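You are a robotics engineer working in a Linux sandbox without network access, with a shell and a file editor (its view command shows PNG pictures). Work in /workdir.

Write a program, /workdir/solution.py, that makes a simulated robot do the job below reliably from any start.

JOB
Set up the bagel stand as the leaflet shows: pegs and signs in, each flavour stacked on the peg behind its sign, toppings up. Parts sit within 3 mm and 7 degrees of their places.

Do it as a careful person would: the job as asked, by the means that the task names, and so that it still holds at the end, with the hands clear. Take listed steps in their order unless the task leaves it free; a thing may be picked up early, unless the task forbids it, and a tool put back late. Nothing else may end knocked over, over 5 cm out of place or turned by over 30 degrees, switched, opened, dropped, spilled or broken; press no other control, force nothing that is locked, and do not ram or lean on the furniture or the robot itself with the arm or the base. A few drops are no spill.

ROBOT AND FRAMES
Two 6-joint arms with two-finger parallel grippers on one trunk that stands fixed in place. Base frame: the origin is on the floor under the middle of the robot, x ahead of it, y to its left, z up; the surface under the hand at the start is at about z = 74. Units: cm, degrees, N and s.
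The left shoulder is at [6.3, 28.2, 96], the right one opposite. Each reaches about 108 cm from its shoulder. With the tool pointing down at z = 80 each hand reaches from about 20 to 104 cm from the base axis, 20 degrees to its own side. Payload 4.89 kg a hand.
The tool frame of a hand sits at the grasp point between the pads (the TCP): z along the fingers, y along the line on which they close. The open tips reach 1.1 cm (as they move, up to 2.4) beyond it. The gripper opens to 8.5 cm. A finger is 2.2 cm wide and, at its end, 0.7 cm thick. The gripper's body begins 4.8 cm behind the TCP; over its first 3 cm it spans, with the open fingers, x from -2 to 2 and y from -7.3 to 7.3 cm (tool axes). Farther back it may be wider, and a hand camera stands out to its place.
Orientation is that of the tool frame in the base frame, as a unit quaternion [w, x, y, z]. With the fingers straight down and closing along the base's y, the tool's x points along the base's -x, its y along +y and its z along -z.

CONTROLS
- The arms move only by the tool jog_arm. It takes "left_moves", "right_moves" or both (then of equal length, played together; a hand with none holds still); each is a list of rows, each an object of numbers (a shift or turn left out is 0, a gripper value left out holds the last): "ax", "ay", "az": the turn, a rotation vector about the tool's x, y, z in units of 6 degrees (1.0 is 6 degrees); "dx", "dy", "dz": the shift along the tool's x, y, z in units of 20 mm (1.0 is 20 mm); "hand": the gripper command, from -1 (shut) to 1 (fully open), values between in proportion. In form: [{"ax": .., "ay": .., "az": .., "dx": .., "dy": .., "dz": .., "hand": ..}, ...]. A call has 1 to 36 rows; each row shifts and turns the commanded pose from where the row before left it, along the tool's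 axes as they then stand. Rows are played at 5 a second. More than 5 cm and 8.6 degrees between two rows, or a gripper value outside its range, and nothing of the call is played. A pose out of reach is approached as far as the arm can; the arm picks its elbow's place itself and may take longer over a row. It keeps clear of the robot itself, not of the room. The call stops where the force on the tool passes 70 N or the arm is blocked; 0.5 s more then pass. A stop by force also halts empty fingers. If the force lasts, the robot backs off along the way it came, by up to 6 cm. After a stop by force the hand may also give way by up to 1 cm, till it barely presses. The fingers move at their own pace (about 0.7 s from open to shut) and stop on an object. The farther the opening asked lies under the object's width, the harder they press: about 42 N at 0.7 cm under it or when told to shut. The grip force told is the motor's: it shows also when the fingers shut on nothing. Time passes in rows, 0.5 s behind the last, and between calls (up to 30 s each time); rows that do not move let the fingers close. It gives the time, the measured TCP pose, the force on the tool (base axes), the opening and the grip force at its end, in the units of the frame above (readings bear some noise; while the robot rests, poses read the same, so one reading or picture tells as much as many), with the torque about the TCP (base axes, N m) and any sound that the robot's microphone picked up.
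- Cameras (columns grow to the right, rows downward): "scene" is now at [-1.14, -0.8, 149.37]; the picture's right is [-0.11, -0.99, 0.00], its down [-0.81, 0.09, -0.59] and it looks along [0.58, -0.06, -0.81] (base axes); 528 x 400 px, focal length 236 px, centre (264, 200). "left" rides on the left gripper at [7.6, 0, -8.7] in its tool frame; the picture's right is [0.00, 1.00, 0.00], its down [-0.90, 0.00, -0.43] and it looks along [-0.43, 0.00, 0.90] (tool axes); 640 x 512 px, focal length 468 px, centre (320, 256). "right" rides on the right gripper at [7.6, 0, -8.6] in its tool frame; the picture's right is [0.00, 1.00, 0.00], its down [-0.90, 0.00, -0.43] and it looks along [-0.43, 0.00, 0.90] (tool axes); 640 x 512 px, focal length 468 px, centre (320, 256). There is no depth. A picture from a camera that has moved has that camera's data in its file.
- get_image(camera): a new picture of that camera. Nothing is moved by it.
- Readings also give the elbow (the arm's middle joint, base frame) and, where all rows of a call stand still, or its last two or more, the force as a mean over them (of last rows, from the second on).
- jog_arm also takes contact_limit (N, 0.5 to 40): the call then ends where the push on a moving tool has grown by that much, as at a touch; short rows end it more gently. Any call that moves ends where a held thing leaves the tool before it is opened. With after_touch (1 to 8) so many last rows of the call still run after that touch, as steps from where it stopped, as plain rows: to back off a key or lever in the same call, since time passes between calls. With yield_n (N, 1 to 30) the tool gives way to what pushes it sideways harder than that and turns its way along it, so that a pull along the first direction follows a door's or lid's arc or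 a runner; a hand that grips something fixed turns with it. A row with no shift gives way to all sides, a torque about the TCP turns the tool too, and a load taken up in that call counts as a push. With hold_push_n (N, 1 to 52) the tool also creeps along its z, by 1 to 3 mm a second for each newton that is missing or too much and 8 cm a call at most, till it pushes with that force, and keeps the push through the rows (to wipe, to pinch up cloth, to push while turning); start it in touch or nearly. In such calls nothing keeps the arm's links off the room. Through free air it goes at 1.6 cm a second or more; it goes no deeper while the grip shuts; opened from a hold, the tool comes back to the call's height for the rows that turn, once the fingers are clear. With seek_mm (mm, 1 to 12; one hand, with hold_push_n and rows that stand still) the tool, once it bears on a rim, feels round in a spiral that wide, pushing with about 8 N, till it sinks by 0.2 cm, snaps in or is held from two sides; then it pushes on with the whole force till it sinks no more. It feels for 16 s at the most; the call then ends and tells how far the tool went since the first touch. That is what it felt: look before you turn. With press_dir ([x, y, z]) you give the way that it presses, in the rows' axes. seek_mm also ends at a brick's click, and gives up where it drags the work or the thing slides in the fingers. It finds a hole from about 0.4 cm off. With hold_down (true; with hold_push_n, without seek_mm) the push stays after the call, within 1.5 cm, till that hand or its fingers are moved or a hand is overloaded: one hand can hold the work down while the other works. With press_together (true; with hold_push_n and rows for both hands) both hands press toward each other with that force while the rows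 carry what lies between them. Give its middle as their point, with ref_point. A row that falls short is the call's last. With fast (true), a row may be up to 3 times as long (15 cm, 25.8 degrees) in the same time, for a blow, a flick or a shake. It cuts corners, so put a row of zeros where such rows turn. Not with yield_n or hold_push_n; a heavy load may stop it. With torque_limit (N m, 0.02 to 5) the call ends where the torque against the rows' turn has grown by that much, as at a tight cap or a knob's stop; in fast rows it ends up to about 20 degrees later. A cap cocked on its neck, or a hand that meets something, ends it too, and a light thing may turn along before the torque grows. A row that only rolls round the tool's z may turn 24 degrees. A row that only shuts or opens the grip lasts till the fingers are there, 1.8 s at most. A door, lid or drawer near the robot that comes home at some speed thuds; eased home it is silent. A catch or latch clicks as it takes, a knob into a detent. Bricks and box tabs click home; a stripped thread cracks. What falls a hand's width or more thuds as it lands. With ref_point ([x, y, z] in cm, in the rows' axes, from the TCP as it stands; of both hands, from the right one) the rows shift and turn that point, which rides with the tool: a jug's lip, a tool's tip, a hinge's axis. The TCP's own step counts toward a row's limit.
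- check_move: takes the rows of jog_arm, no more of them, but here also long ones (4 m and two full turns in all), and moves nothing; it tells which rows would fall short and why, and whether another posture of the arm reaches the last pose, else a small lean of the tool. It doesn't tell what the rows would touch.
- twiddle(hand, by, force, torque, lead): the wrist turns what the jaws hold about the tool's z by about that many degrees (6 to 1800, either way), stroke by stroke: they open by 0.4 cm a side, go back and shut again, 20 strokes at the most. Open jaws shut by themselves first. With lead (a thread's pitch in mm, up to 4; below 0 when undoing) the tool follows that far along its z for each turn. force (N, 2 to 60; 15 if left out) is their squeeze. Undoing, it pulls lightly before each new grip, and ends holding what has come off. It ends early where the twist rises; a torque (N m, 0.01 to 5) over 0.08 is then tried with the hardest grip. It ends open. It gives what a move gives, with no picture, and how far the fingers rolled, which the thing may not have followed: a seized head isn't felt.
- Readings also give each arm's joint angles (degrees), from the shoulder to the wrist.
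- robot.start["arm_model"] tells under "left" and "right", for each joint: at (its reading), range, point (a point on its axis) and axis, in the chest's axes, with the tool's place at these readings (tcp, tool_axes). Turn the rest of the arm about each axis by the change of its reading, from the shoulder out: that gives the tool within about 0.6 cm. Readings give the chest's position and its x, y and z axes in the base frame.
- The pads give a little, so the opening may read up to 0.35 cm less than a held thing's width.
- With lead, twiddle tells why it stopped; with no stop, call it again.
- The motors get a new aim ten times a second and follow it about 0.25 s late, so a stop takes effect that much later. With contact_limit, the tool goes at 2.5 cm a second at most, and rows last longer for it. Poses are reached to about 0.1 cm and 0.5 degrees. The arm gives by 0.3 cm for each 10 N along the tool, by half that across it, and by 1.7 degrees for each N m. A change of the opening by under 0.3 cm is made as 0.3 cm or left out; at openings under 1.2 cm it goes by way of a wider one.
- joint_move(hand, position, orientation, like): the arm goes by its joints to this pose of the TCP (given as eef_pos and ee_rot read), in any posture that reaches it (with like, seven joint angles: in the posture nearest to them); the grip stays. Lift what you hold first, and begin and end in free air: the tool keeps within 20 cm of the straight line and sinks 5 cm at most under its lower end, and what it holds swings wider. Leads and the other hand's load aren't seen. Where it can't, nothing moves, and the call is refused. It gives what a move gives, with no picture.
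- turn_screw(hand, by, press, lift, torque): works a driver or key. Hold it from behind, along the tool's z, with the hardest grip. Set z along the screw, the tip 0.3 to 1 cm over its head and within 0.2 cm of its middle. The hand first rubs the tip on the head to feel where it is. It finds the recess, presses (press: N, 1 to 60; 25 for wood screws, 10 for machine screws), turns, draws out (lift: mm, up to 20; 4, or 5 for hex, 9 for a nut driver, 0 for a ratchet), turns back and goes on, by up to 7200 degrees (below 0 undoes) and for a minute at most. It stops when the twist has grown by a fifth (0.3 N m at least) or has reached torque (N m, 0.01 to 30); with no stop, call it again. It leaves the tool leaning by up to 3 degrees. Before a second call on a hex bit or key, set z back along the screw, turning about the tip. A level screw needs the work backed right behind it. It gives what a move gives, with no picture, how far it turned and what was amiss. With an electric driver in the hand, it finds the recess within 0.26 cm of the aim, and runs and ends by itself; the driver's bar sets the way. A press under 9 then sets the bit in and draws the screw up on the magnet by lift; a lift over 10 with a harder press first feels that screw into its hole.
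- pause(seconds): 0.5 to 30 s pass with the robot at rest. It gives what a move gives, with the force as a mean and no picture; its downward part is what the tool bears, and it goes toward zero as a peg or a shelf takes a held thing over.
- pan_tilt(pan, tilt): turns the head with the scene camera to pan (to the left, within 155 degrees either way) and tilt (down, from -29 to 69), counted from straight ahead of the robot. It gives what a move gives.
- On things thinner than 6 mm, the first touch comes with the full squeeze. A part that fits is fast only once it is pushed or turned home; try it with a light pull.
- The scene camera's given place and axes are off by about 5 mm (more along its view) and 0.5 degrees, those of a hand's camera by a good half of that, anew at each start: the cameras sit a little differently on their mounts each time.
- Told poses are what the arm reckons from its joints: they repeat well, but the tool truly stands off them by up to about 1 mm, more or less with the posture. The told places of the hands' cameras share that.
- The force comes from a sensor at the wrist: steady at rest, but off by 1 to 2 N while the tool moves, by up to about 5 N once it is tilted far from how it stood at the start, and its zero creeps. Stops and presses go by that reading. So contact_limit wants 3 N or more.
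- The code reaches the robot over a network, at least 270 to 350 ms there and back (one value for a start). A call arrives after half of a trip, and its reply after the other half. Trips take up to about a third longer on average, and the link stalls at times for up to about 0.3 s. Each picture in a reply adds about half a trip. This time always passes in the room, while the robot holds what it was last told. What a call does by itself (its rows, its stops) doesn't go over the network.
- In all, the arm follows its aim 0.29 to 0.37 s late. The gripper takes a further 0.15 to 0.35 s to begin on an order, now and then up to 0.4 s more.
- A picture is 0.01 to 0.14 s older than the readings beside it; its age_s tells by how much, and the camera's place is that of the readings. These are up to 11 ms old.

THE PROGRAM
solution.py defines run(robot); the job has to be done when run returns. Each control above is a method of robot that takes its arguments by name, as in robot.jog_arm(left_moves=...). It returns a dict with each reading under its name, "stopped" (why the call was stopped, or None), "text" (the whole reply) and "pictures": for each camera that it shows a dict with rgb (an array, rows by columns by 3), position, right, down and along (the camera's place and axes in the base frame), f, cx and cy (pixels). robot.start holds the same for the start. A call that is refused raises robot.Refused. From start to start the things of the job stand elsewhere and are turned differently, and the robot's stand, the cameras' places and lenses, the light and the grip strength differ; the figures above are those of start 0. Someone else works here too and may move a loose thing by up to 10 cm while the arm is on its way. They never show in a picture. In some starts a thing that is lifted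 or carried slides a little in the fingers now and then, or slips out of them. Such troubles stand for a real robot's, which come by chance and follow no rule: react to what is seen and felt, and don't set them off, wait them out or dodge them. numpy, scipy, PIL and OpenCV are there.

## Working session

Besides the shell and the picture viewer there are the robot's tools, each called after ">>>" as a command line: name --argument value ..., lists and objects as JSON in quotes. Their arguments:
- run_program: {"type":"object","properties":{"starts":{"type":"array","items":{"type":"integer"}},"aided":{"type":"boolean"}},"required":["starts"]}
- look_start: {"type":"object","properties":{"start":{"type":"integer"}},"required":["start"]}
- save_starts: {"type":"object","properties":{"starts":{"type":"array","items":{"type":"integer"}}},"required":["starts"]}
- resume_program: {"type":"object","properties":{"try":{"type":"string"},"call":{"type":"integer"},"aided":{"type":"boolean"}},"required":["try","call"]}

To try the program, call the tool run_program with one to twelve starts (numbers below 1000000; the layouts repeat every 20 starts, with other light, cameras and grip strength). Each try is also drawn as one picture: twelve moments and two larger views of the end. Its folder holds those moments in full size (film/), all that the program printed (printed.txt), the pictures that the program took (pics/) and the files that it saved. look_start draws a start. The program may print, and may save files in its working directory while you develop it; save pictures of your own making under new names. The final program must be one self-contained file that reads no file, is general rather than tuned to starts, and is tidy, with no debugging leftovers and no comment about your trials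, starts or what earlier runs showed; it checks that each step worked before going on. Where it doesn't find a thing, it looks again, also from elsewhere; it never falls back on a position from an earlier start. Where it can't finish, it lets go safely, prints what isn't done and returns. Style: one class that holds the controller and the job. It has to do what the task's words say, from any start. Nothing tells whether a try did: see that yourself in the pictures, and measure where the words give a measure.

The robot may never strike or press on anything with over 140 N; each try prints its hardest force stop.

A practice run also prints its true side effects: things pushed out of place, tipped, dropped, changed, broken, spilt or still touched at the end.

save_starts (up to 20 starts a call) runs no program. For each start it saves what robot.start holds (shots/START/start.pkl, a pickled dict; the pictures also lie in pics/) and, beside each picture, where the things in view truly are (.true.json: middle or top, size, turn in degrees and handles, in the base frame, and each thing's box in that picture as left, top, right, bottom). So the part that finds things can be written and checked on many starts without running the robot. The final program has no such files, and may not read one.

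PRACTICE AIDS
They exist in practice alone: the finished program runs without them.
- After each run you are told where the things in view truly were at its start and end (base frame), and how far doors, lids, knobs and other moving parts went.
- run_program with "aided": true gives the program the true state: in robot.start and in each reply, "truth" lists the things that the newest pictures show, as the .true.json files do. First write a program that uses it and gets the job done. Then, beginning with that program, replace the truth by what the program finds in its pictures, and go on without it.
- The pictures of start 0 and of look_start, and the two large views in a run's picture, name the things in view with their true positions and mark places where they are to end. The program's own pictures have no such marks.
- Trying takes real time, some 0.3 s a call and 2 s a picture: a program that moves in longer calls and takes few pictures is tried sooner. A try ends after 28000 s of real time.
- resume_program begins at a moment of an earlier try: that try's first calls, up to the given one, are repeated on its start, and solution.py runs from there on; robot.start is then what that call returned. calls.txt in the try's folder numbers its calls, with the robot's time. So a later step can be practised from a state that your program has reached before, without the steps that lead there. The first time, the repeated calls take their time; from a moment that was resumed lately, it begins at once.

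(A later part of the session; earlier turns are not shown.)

View /workdir/runs/002_start1/pics/000_scene.png

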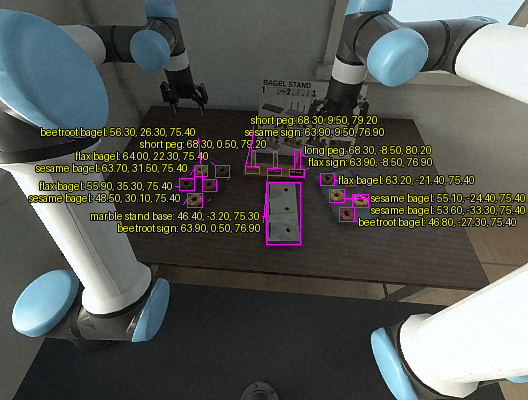

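View /workdir/runs/002_start1/pics/000_right.png

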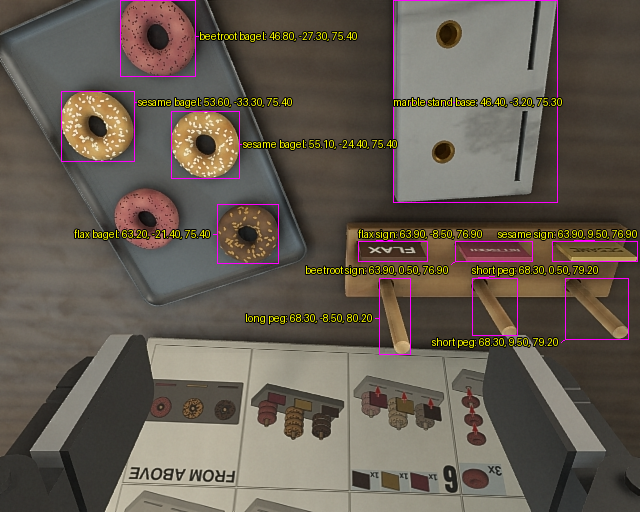

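```bash
cd /workdir; cat > dev/lib0.py <<'E'
import numpy as np, pickle, time
from scipy.spatial.transform import Rotation as Rot
DOWN=np.array([[-1.,0,0],[0,1,0],[0,0,-1]])
def rz(d): return Rot.from_euler('z',d,degrees=True).as_matrix()
def ry(d): return Rot.from_euler('y',d,degrees=True).as_matrix()
def rx(d): return Rot.from_euler('x',d,degrees=True).as_matrix()
def q2m(q): return Rot.from_quat([q[1],q[2],q[3],q[0]]).as_matrix()
class C:
    def __init__(s,robot):
        s.r=robot; s.last=robot.start; s.n=0
    def pose(s,h): return np.array(s.last[h+'_eef_pos'],float), q2m(s.last[h+'_ee_rot'])
    def rows(s,h,p,R,step=4.0,hand=None):
        p0,R0=s.pose(h)
        rv=Rot.from_matrix(R0.T@R).as_rotvec(degrees=True)
        n=int(max(1,np.ceil(np.linalg.norm(p-p0)/step),np.ceil(np.linalg.norm(rv)/8)))
        rows=[];Rc=R0
        for i in range(n):
            d=Rc.T@((p-p0)/n)/2; a=rv/n/6
            row=dict(dx=d[0],dy=d[1],dz=d[2],ax=a[0],ay=a[1],az=a[2])
            row={k:float(v) for k,v in row.items()}
            if hand is not None: row['hand']=hand
            rows.append(row); Rc=Rc@Rot.from_rotvec(rv/n,degrees=True).as_matrix()
        return rows
    def go(s,h,p,R,step=4.0,hand=None,**kw):
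        p=np.array(p,float)
        rows=s.rows(h,p,R,step,hand)
        s.last=s.r.jog_arm(**{h+'_moves':rows},**kw)
        p1,R1=s.pose(h)
        print(h,'go',p.round(2),'err',(p1-p).round(2),Rot.from_matrix(R.T@R1).as_rotvec(degrees=True).round(2),s.last['stopped'],list(s.last['pictures']),s.last['clock'],s.last[h+'_joint angles'])
        return s.last
    def pic(s,h,name=None):
        r=s.r.get_image(camera=h)
        return r
E
cat dev/lib0.py > solution.py; cat >> solution.py <<'E'
def run(robot):
    c=C(robot)
    print([m for m in dir(robot) if not m.startswith('_')])
    c.go('left',[50,45,108],DOWN)
    print(c.last['text'])
    c.go('right',[62,-8,103],DOWN@ry(-35))
    r=c.pic('right'); print(r.keys(), r['text'])
    c.go('right',[68,-8,99],DOWN@ry(-35)); c.pic('right')
    c.go('right',[74,-1,101],DOWN@ry(-35)); c.pic('right')
    c.go('right',[74,-14,101],DOWN@ry(-35)); c.pic('right')
    c.go('right',[56,-6,100],DOWN); c.pic('right')
    c.go('right',[46,-6,98],DOWN@ry(20)); c.pic('right')
    c.go('right',[48,-6,88],DOWN); c.pic('right')
    c.go('right',[60,-5,92],DOWN); c.pic('right')
    c.go('right',[50,-32,92],DOWN); c.pic('right')
    print(c.last['text'])
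E
```

```text
(no output)
```

>>> run_program --starts '[0]' --aided true

```text
start 0: the program ran to its end; ended at 23 s after 19 calls; force stops 0; side effects: none; picture: runs/003_start0/film.png
truly, at the start (base frame, cm): marble stand base middle [48.8, -6.0, 75.3], turned -84.0 degrees; short peg middle [65.7, -4.5, 79.2], turned -86.0 degrees; flax sign middle [62.0, -13.8, 76.9], turned -86.0 degrees; flax bagel middle [55.9, 19.8, 75.4], turned -86.0 degrees; flax bagel middle [42.3, 26.7, 75.4], turned -16.0 degrees; flax bagel middle [64.8, -27.9, 75.4], turned 62.0 degrees; long peg middle [66.4, -13.5, 80.2], turned -86.0 degrees; sesame sign middle [60.7, 4.2, 76.9], turned -86.0 degrees; sesame bagel middle [38.5, 18.5, 75.4], turned -61.0 degrees; sesame bagel middle [50.9, 27.4, 75.4], turned 9.0 degrees; sesame bagel middle [56.3, -29.9, 75.4], turned 87.0 degrees; sesame bagel middle [53.6, -38.4, 75.4], turned 157.0 degrees; short peg middle [65.1, 4.5, 79.2], turned -86.0 degrees; beetroot sign middle [61.4, -4.8, 76.9], turned -86.0 degrees; beetroot bagel middle [47.2, 19.2, 75.4], turned -36.0 degrees; beetroot bagel middle [47.7, -31.6, 75.4], turned 42.0 degrees
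truly, at the end (base frame, cm): marble stand base middle [48.8, -6.0, 75.3], turned -84.0 degrees; short peg middle [65.7, -4.5, 79.2], turned -86.0 degrees; flax sign middle [62.0, -13.8, 76.9], turned -86.0 degrees; flax bagel middle [55.9, 19.8, 75.4], turned -86.0 degrees; flax bagel middle [42.3, 26.7, 75.4], turned -16.0 degrees; flax bagel middle [64.8, -27.9, 75.4], turned 62.0 degrees; long peg middle [66.4, -13.5, 80.2], turned -86.0 degrees; sesame sign middle [60.7, 4.2, 76.9], turned -86.0 degrees; sesame bagel middle [38.5, 18.5, 75.4], turned -61.0 degrees; sesame bagel middle [50.9, 27.4, 75.4], turned 9.0 degrees; sesame bagel middle [56.3, -29.9, 75.4], turned 87.0 degrees; sesame bagel middle [53.6, -38.4, 75.4], turned 157.0 degrees; short peg middle [65.1, 4.5, 79.2], turned -86.0 degrees; beetroot sign middle [61.4, -4.8, 76.9], turned -86.0 degrees; beetroot bagel middle [47.2, 19.2, 75.4], turned -36.0 degrees; beetroot bagel middle [47.7, -31.6, 75.4], turned 42.0 degrees
bow: [-0.09, 38.8, 138.01]
right_eef_pos: [65.36, -32.91, 105.86]
right_ee_rot: [0.0, 0.0, 1.0, 0.0]
right_ft_force: [-0.1, 0.4, 0.2]
right_torque: [-0.07, -0.02, 0.01]
right_grip_width: 8.52
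right_finger_force: 0.1
right_joint angles: [-4.2, 13.6, 0.0, 87.1, 100.7, 90.0, -4.2]
right_elbow: [15.99, -42.0, 137.31]
left joints allow a turn about the tool's z of: [150.0, -190.0]
chest position: [-0.01, 0.0, 96.01]
chest axes: [[1.0, 0.0001, 0.0], [-0.0001, 1.0, 0.0], [0.0, 0.0, 1.0]]
head pan, tilt: [-6.1, 54.2]
right go [ 62.  -8. 103.] err [ 0.02  0.   -0.06] [ 0.36 -0.02  0.01] None [] 4.2 [24.7, 14.0, 0.0, 106.4, 152.7, 104.1, 20.7]
dict_keys(['stopped', 'text', 'taken', 'truth', 'pictures']) taken
right go [68. -8. 99.] err [-0.02  0.1   0.09] [-0.26 -0.02  0.32] None [] 6.1 [22.1, 22.7, 0.0, 101.0, 156.8, 102.3, 18.7]
right go [ 74.  -1. 101.] err [-0.03  0.04 -0.06] [-0.03  0.09 -0.47] None [] 8.2 [25.8, 32.0, 0.0, 82.9, 147.1, 104.4, 21.1]
right go [ 74. -14. 101.] err [-0.04  0.   -0.05] [ 0.11 -0.17 -0.03] None [] 10.4 [14.7, 23.9, 0.0, 96.2, 154.4, 98.5, 12.0]
right go [ 56.  -6. 100.] err [0.03 0.04 0.12] [-0.11 -0.23  0.23] None [] 12.9 [23.2, 17.6, 0.0, 90.6, 108.4, 90.0, 23.4]
right go [46. -6. 98.] err [ 0.01 -0.02  0.09] [ 0.04  0.15 -0.23] None [] 15.0 [23.8, 16.7, 0.0, 92.2, 90.2, 82.1, 22.3]
right go [48. -6. 88.] err [-0.1  -0.08 -0.04] [-0.11  0.46  0.  ] None [] 17.1 [26.4, 17.7, 0.0, 110.5, 127.8, 89.7, 26.5]
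right go [60. -5. 92.] err [-0.02  0.07  0.03] [0. 0. 0.] None [] 19.4 [22.6, 26.7, 0.0, 90.2, 116.9, 90.0, 22.7]
right go [ 50. -32.  92.] err [-0.08 -0.02  0.01] [-0.23 -0.34  0.  ] None [] 22.5 [-4.6, 0.9, 0.0, 123.8, 125.0, 89.8, -4.6]
clock: 22.5
left_eef_pos: [49.98, 44.93, 107.98]
left_ee_rot: [0.0, -0.001, 1.0, -0.001]
left_ft_force: [-0.3, 0.0, -0.2]
left_torque: [-0.01, -0.04, 0.0]
left_grip_width: 8.52
left_finger_force: 0.1
left_joint angles: [-21.5, -9.2, 0.0, 107.7, 98.5, 89.9, -21.5]
left_elbow: [-0.01, 38.91, 138.0]
right_eef_pos: [49.92, -32.02, 92.01]
right_ee_rot: [0.003, 0.0, 1.0, 0.002]
right_ft_force: [-0.4, 0.5, 0.0]
right_torque: [-0.07, -0.02, -0.01]
right_grip_width: 8.52
right_finger_force: 0.0
right_joint angles: [-4.6, 0.9, 0.0, 123.8, 125.0, 89.8, -4.6]
right_elbow: [6.7, -41.38, 138.51]
right joints allow a turn about the tool's z of: [180.0, -170.0]
chest position: [-0.02, -0.02, 96.01]
chest axes: [[1.0, -0.0001, 0.0001], [0.0001, 1.0, 0.0001], [-0.0001, -0.0001, 1.0]]
head pan, tilt: [-6.1, 54.2]
```

```bash
cd /workdir; ls runs/003_start0 runs/003_start0/pics; head -30 runs/003_start0/printed.txt; cat runs/003_start0/calls.txt | cut -c1-200; python3 - <<'E'
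import cv2,glob
fs=sorted(glob.glob('runs/003_start0/pics/*right.png'))
print(fs)
for i,f in enumerate(fs):
    im=cv2.imread(f); im=cv2.rotate(im,cv2.ROTATE_180)
    cv2.imwrite(f'view/a{i}.png',cv2.resize(im,None,fx=2,fy=2,interpolation=cv2.INTER_CUBIC))
E
```

```text
runs/003_start0:
calls.txt
film
film.png
pics
printed.txt
solution.py

runs/003_start0/pics:
000_left.json
000_left.png
000_right.json
000_right.png
000_scene.json
000_scene.png
003_right.json
003_right.png
006_right.json
006_right.png
008_right.json
008_right.png
010_right.json
010_right.png
013_right.json
013_right.png
015_right.json
015_right.png
017_right.json
017_right.png
020_right.json
020_right.png
022_right.json
022_right.png
['Refused', 'start']
left go [ 50.  45. 108.] err [ 0.   -0.09 -0.02] [ 0.23 -0.11 -0.11] None [] 1.8 [-21.6, -9.2, 0.0, 107.7, 98.5, 89.8, -21.5]
clock: 1.8
left_eef_pos: [50.0, 44.91, 107.98]
left_ee_rot: [0.001, -0.001, 1.0, -0.002]
left_ft_force: [-0.3, -0.2, -0.1]
left_torque: [0.05, -0.03, 0.01]
left_grip_width: 8.52
left_finger_force: 0.0
left_joint angles: [-21.6, -9.2, 0.0, 107.7, 98.5, 89.8, -21.5]
left_elbow: [-0.09, 38.8, 138.01]
right_eef_pos: [65.36, -32.91, 105.86]
right_ee_rot: [0.0, 0.0, 1.0, 0.0]
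right_ft_force: [-0.1, 0.4, 0.2]
right_torque: [-0.07, -0.02, 0.01]
right_grip_width: 8.52
right_finger_force: 0.1
right_joint angles: [-4.2, 13.6, 0.0, 87.1, 100.7, 90.0, -4.2]
right_elbow: [15.99, -42.0, 137.31]
left joints allow a turn about the tool's z of: [150.0, -190.0]
chest position: [-0.01, 0.0, 96.01]
chest axes: [[1.0, 0.0001, 0.0], [-0.0001, 1.0, 0.0], [0.0, 0.0, 1.0]]
head pan, tilt: [-6.1, 54.2]
right go [ 62.  -8. 103.] err [ 0.02  0.   -0.06] [ 0.36 -0.02  0.01] None [] 4.2 [24.7, 14.0, 0.0, 106.4, 152.7, 104.1, 20.7]
dict_keys(['stopped', 'text', 'taken', 'truth', 'pictures']) taken
right go [68. -8. 99.] err [-0.02  0.1   0.09] [-0.26 -0.02  0.32] None [] 6.1 [22.1, 22.7, 0.0, 101.0, 156.8, 102.3, 18.7]
right go [ 74.  -1. 101.] err [-0.03  0.04 -0.06] [-0.03  0.09 -0.47] None [] 8.2 [25.8, 32.0, 0.0, 82.9, 147.1, 104.4, 21.1]
right go [ 74. -14. 101.] err [-0.04  0.   -0.05] [ 0.11 -0.17 -0.03] None [] 10.4 [14.7, 23.9, 0.0, 96.2, 154.4, 98.5, 12.0]
right go [ 56.  -6. 100.] err [0.03 0.04 0.12] [-0.11 -0.23  0.23] None [] 12.9 [23.2, 17.6, 0.0, 90.6, 108.4, 90.0, 23.4]
right go [46. -6. 98.] err [ 0.01 -0.02  0.09] [ 0.04  0.15 -0.23] None [] 15.0 [23.8, 16.7, 0.0, 92.2, 90.2, 82.1, 22.3]
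1 1.8 s jog_arm
2 4.2 s jog_arm
3 4.5 s get_image
4 6.1 s jog_arm
5 6.4 s get_image
6 8.2 s jog_arm
7 8.5 s get_image
8 10.4 s jog_arm
9 10.8 s get_image
10 12.9 s jog_arm
11 13.2 s get_image
12 15.0 s jog_arm
13 15.4 s get_image
14 17.1 s jog_arm
15 17.4 s get_image
16 19.4 s jog_arm
17 19.8 s get_image
18 22.5 s jog_arm
19 22.9 s get_image
['runs/003_start0/pics/000_right.png', 'runs/003_start0/pics/003_right.png', 'runs/003_start0/pics/006_right.png', 'runs/003_start0/pics/008_right.png', 'runs/003_start0/pics/010_right.png', 'runs/003_start0/pics/013_right.png', 'runs/003_start0/pics/015_right.png', 'runs/003_start0/pics/017_right.png', 'runs/003_start0/pics/020_right.png', 'runs/003_start0/pics/022_right.png']
```

View /workdir/runs/003_start0/film.png

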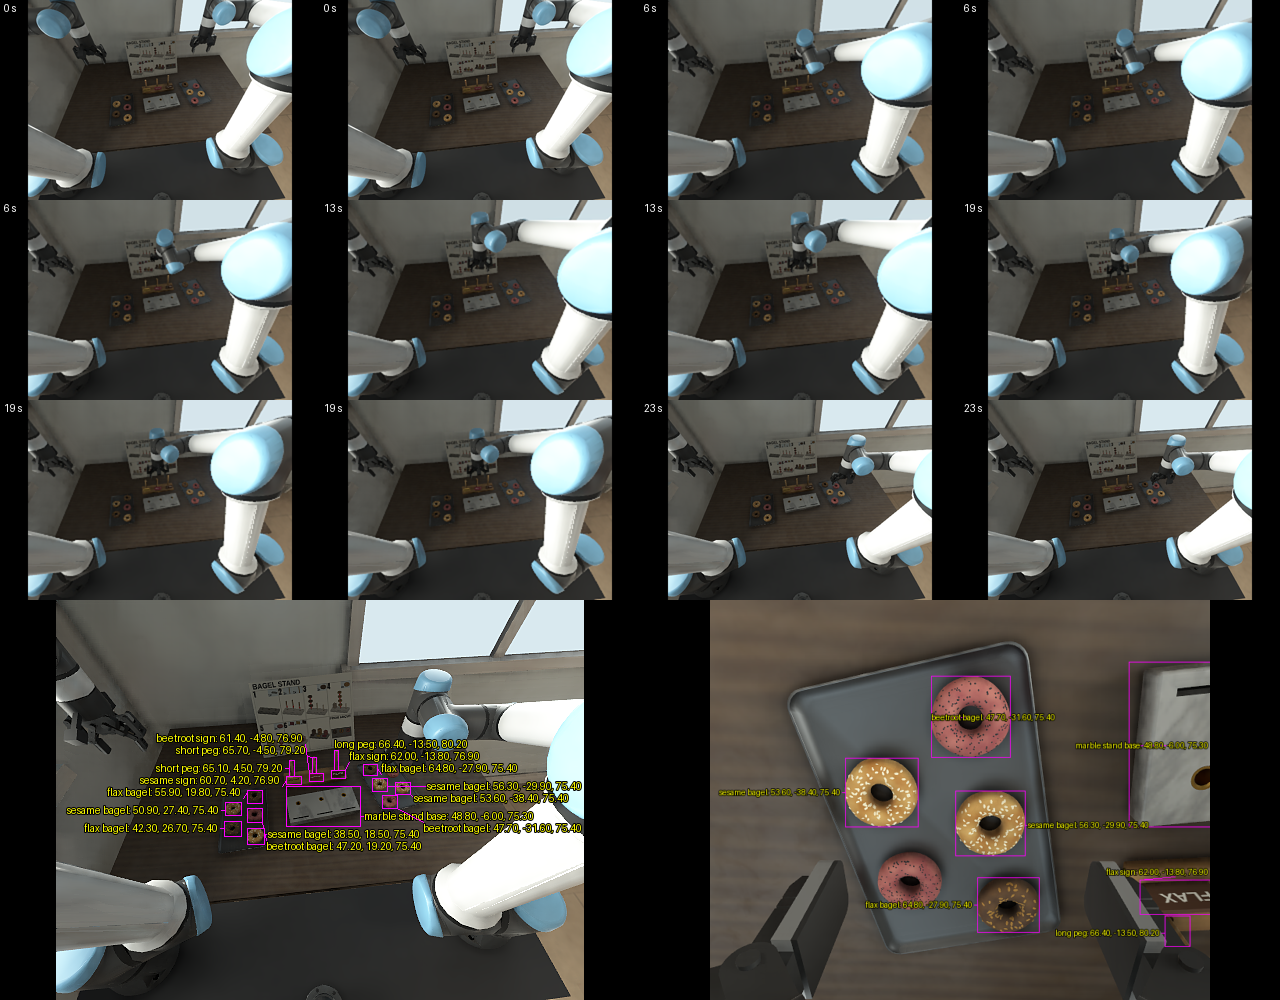

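View /workdir/view/a1.png

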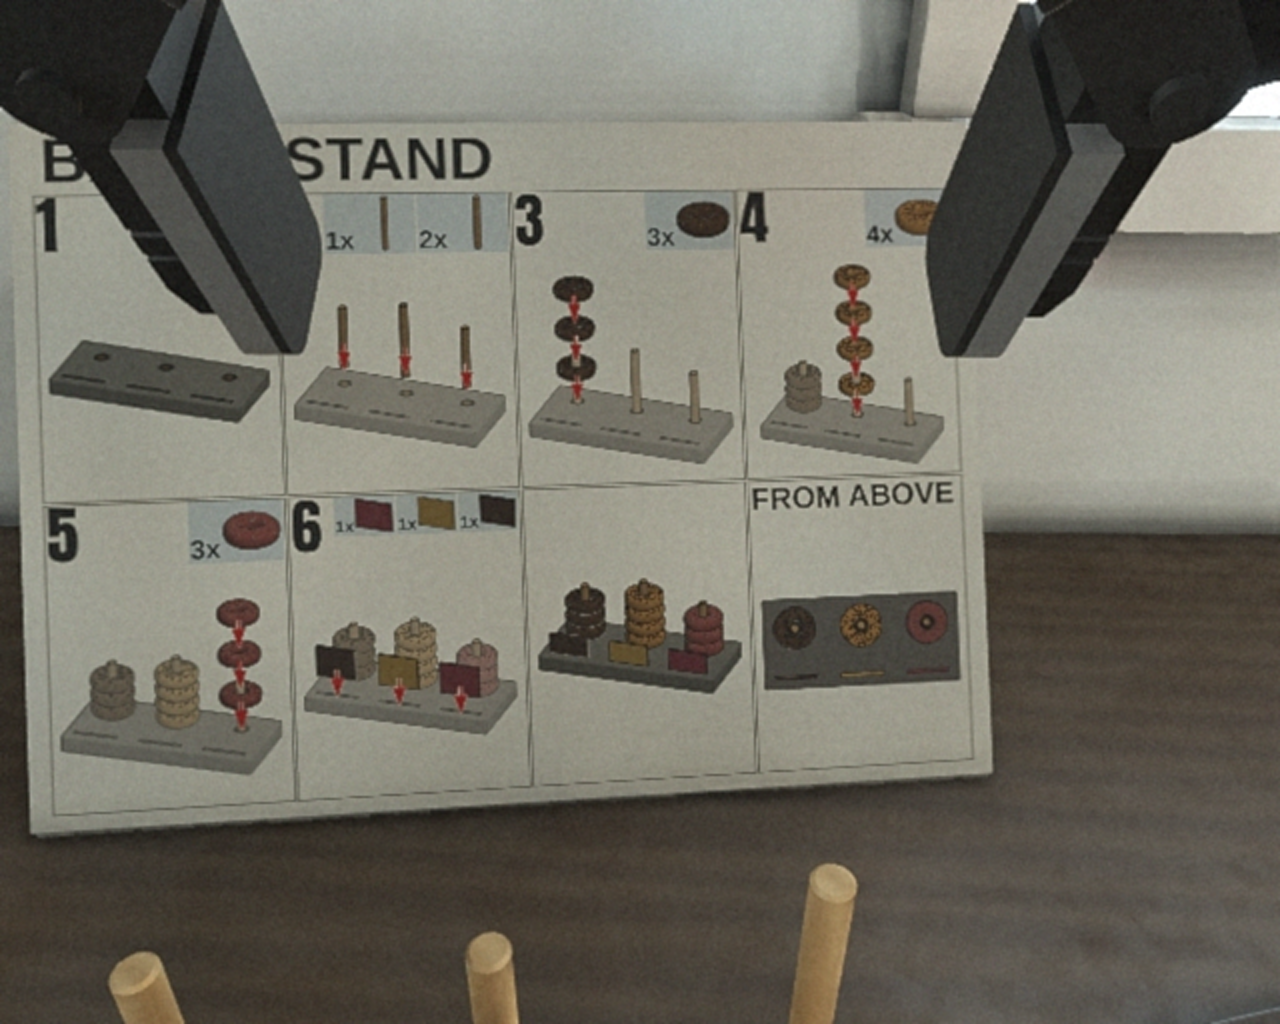

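View /workdir/view/a2.png

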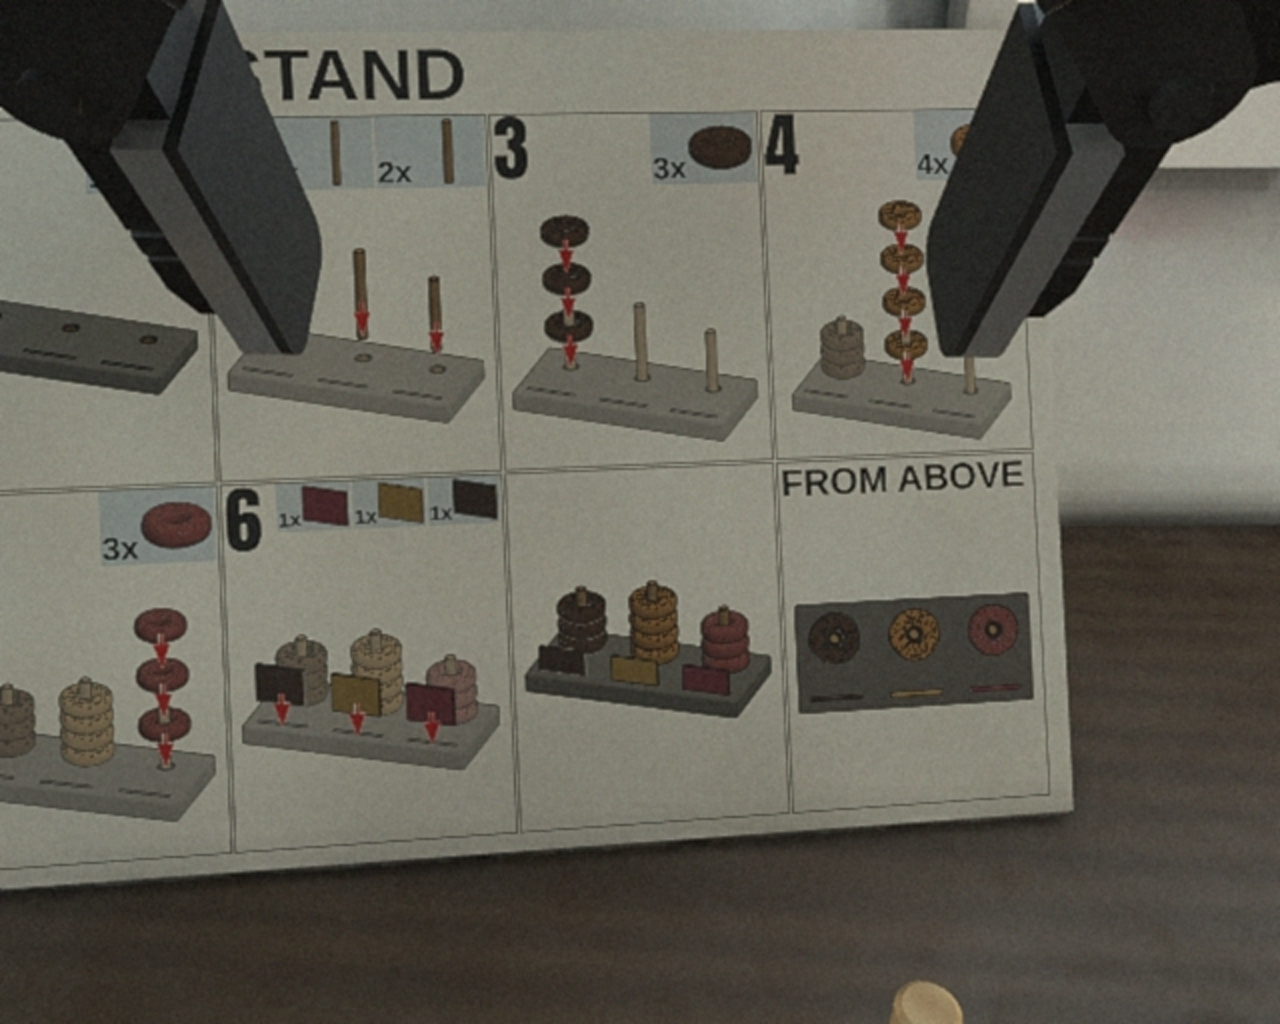

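View /workdir/view/a5.png

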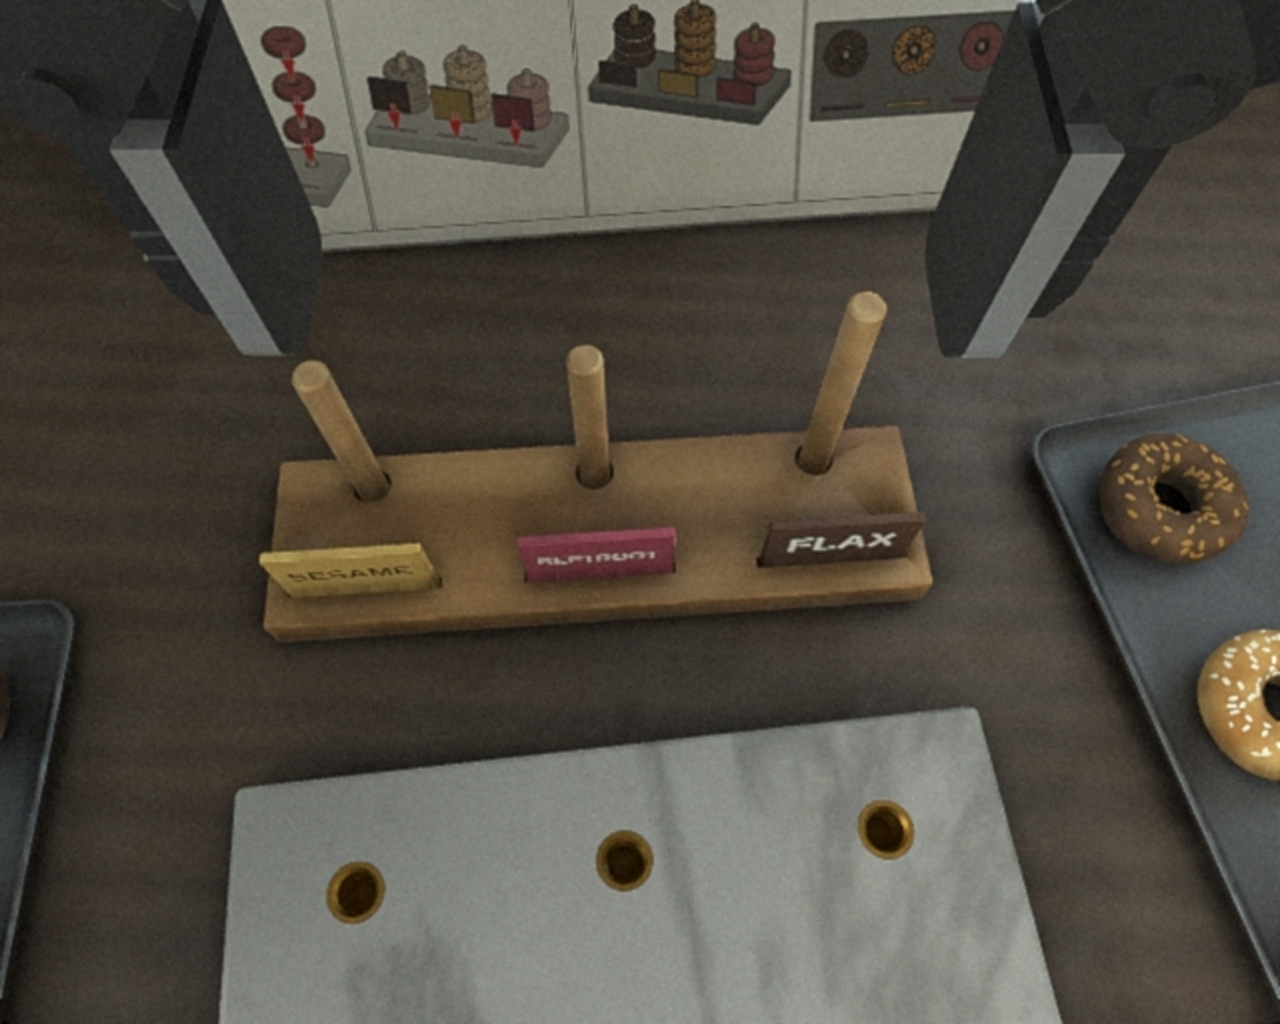

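View /workdir/view/a7.png

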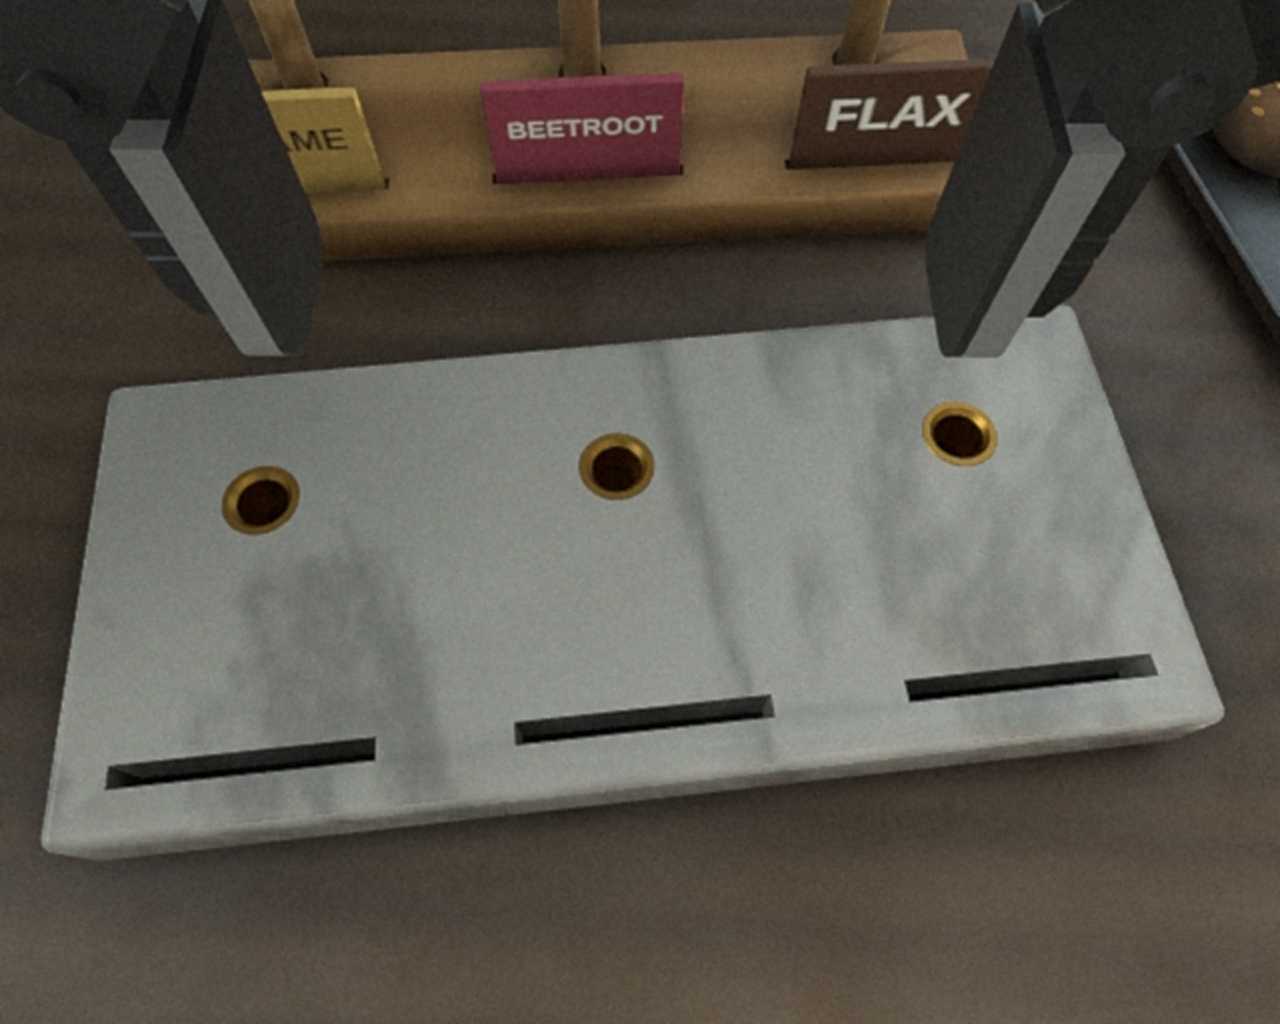

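View /workdir/view/a8.png

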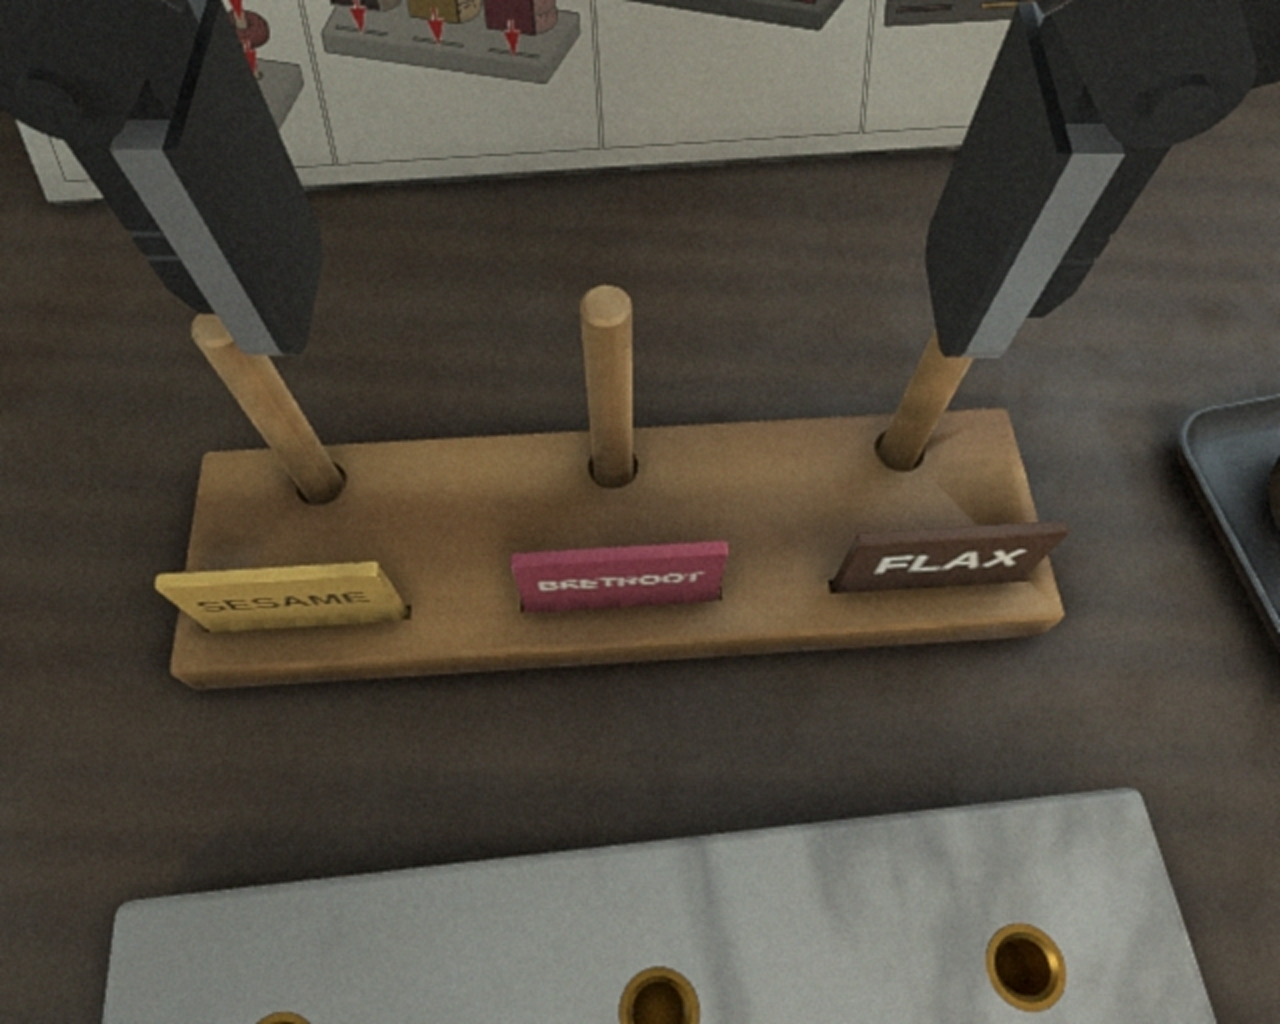

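View /workdir/view/a9.png

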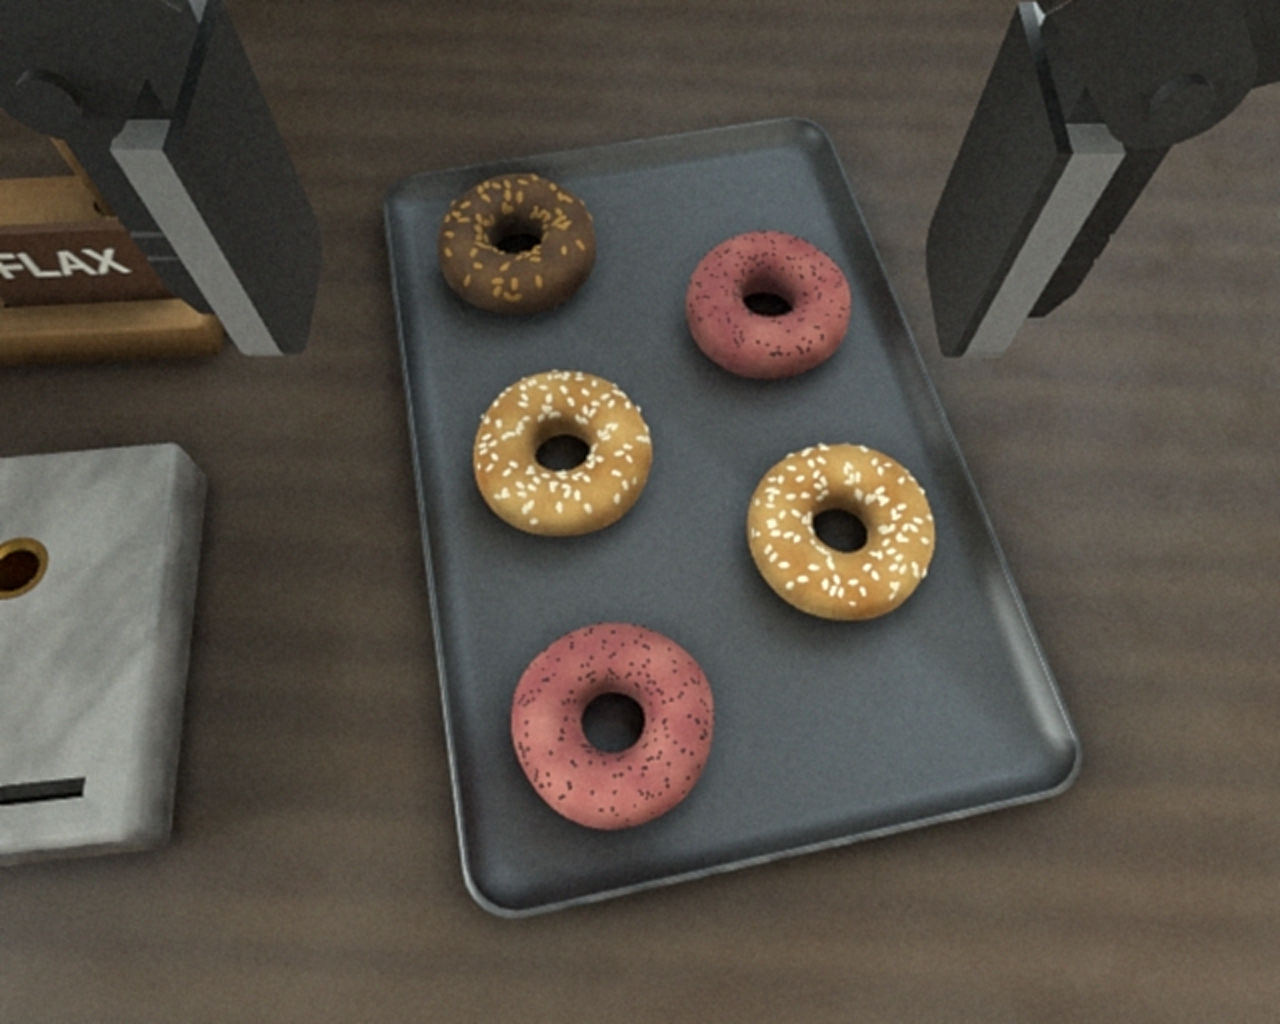

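```bash
cd /workdir; cat > dev/util.py <<'E'
import cv2, json, numpy as np
def load(p):
    d=json.load(open(p+'.json'))
    for k in ('position','right','down','along'): d[k]=np.array(d[k],float)
    d['rgb']=cv2.imread(p+'.png')[:,:,::-1].copy()
    return d
def proj(d,P):
    q=np.asarray(P,float)-d['position']
    z=q@d['along']
    return np.stack([d['cx']+d['f']*(q@d['right'])/z, d['cy']+d['f']*(q@d['down'])/z],-1)
def rect(d,c,yaw,z,w,h,s):
    a=np.radians(yaw); ex=np.array([np.cos(a),np.sin(a),0]); ey=np.array([-np.sin(a),np.cos(a),0])
    u=(np.arange(int(w*s))+.5)/s-w/2; v=h/2-(np.arange(int(h*s))+.5)/s
    P=np.array([c[0],c[1],z])+u[None,:,None]*ex+v[:,None,None]*ey
    q=(proj(d,P)-.5).astype(np.float32)
    return cv2.remap(d['rgb'],q[...,0],q[...,1],cv2.INTER_CUBIC)
def grid(im,s,w,h):
    im=im.copy()
    for x in range(-int(w/2),int(w/2)+1):
        for y in range(-int(h/2),int(h/2)+1):
            cv2.circle(im,(int((x+w/2)*s),int((h/2-y)*s)),2 if x and y else 3,(0,255,0) if x%5 or y%5 else (255,0,0),-1)
    return im
def save(n,im): cv2.imwrite('/workdir/view/'+n+'.png',im[:,:,::-1])
E
cd dev; python3 - <<'E'
from util import *
d=load('../runs/003_start0/pics/017_right')
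a=grid(rect(d,[48.8,-6.0],-84,76.6,30,14,45),45,30,14)
d=load('../runs/003_start0/pics/020_right')
b=grid(rect(d,[63.55,-4.65],-86,76.6,30,10,45),45,30,10)
save('r',np.vstack([b,a]))
E
```

```text
(no output)
```

View /workdir/view/r.png

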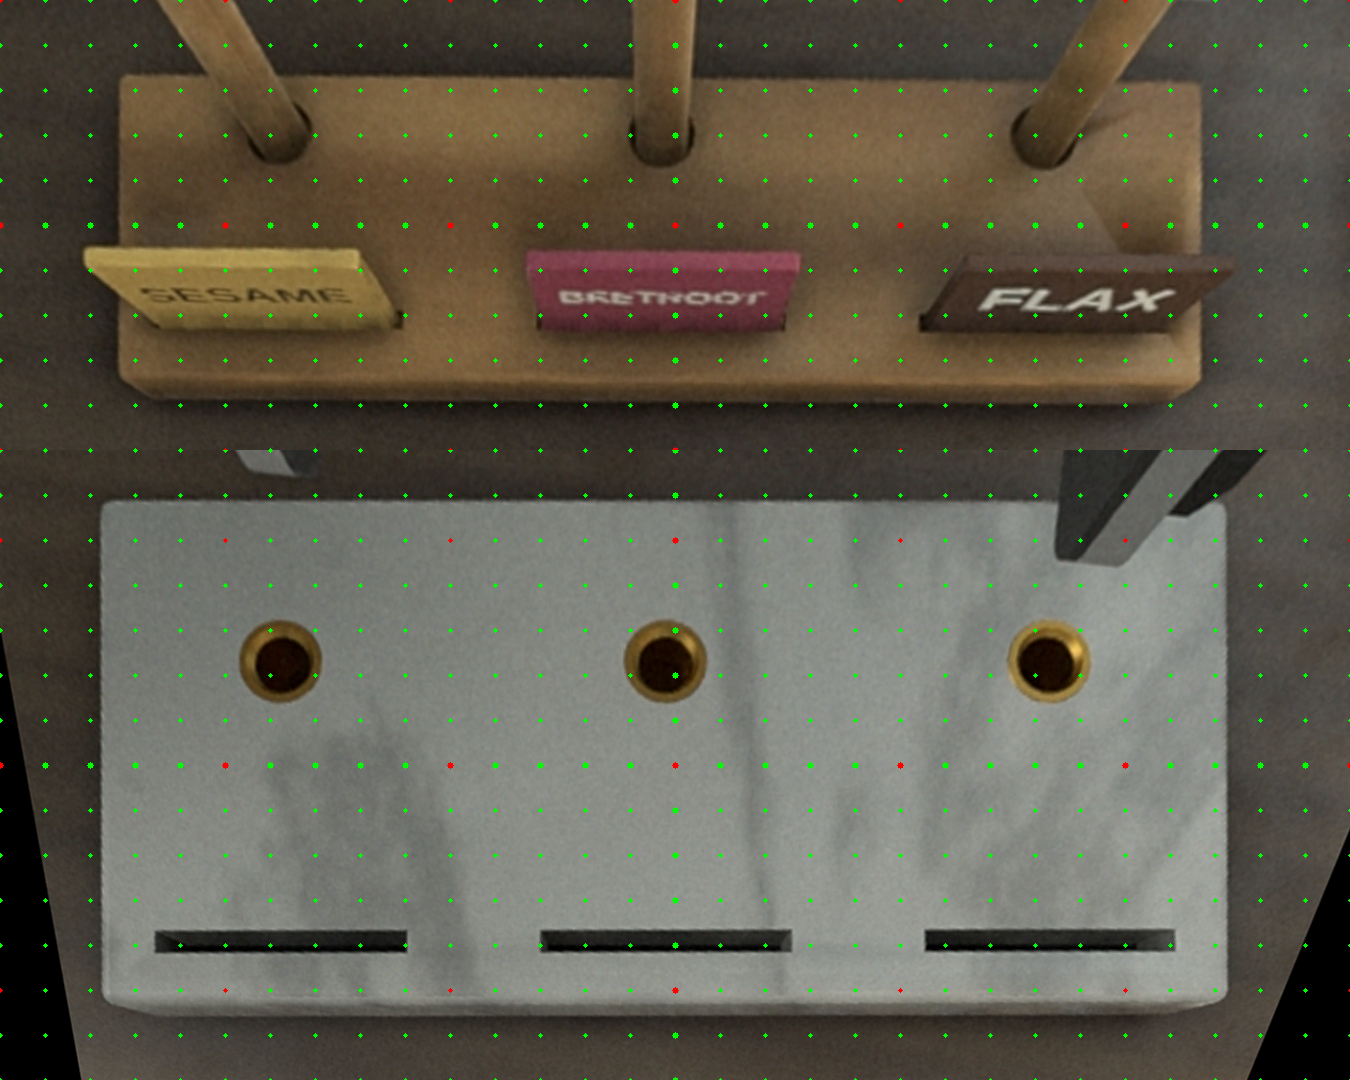

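```bash
cd /workdir; cat dev/lib0.py > solution.py; cat >> solution.py <<'E'
def run(robot):
    c=C(robot)
    T=robot.start['truth']
    print(type(T), T if not isinstance(T,list) else T[0])
    things=T if isinstance(T,list) else T['things']
    b=[t for t in things if 'base' in t['name']][0]
    B=np.array(b['centre']); B[2]=76.6
    log=[]
    def view(h,yaw,pitch,dist,off=(0,0)):
        R=rz(yaw)@DOWN@ry(pitch)
        al=R@np.array([-.4316,0,.902])
        cam=B+np.array([off[0],off[1],0])-al*dist
        p=cam-R@np.array([7.6,0,-8.65])
        c.go(h,p,R,step=4.5)
        r=c.pic(h)
        log.append(dict(h=h,last={k:v for k,v in c.last.items() if k not in('pictures',)},pic=r['pictures'][h]))
    for h,o,sg in (('right','left',1),('left','right',-1)):
        c.go(o,[50,sg*45,110],DOWN)
        for v in [(0,0,45),(0,0,30),(0,25,30),(0,-15,30),(60,0,30),(120,0,30),(170,0,30),(90,15,24),(0,0,22),(-60,0,30),(-120,0,30),(-60,10,45,(8,8)),(0,10,45,(-8,-12)),(0,10,45,(-8,14))]:
            view(h,v[0]*sg,*v[1:])
    pickle.dump((things,log),open('cal.pkl','wb'))
    c.go('left',[50,45,110],DOWN)
    h='right'
    for i in range(4): c.go(h,[50,-25,95],DOWN)
    for i in range(2):
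        c.last=robot.jog_arm(right_moves=[dict(dx=0)]); print(c.last['right_eef_pos'],c.last['right_ee_rot'])
    for i in range(6):
        c.last=robot.jog_arm(right_moves=[dict(dx=0.02)]); print(c.last['right_eef_pos'],c.last['right_ee_rot'])
    g=min([t for t in things if 'sesame bagel' in t['name'] and t['centre'][1]<0],key=lambda t:-t['centre'][1])
    G=np.array(g['centre'])
    c.go(h,G+[0,0,8],DOWN,hand=0.6); c.pic(h); print(c.last['right_grip_width'])
    c.go(h,G+[0,0,1.5],DOWN,step=1,contact_limit=5); c.pic(h)
    for w in (6.2,5.8,5.5,5.2,4.9,4.5):
        c.last=robot.jog_arm(right_moves=[dict(hand=w/8.5*2-1)]*3)
        print(w,c.last['right_grip_width'],c.last['right_finger_force'],c.last['right_ft_force'])
    c.pic(h)
    c.go(h,G+[0,0,3],DOWN,step=1); c.pic(h); print(c.last['text'])
    c.go(h,G+[0,0,1.5],DOWN,step=1)
    c.last=robot.jog_arm(right_moves=[dict(hand=0.6)]*3)
    c.go(h,G+[0,0,8],DOWN); c.pic(h)
E
```

```text
(no output)
```

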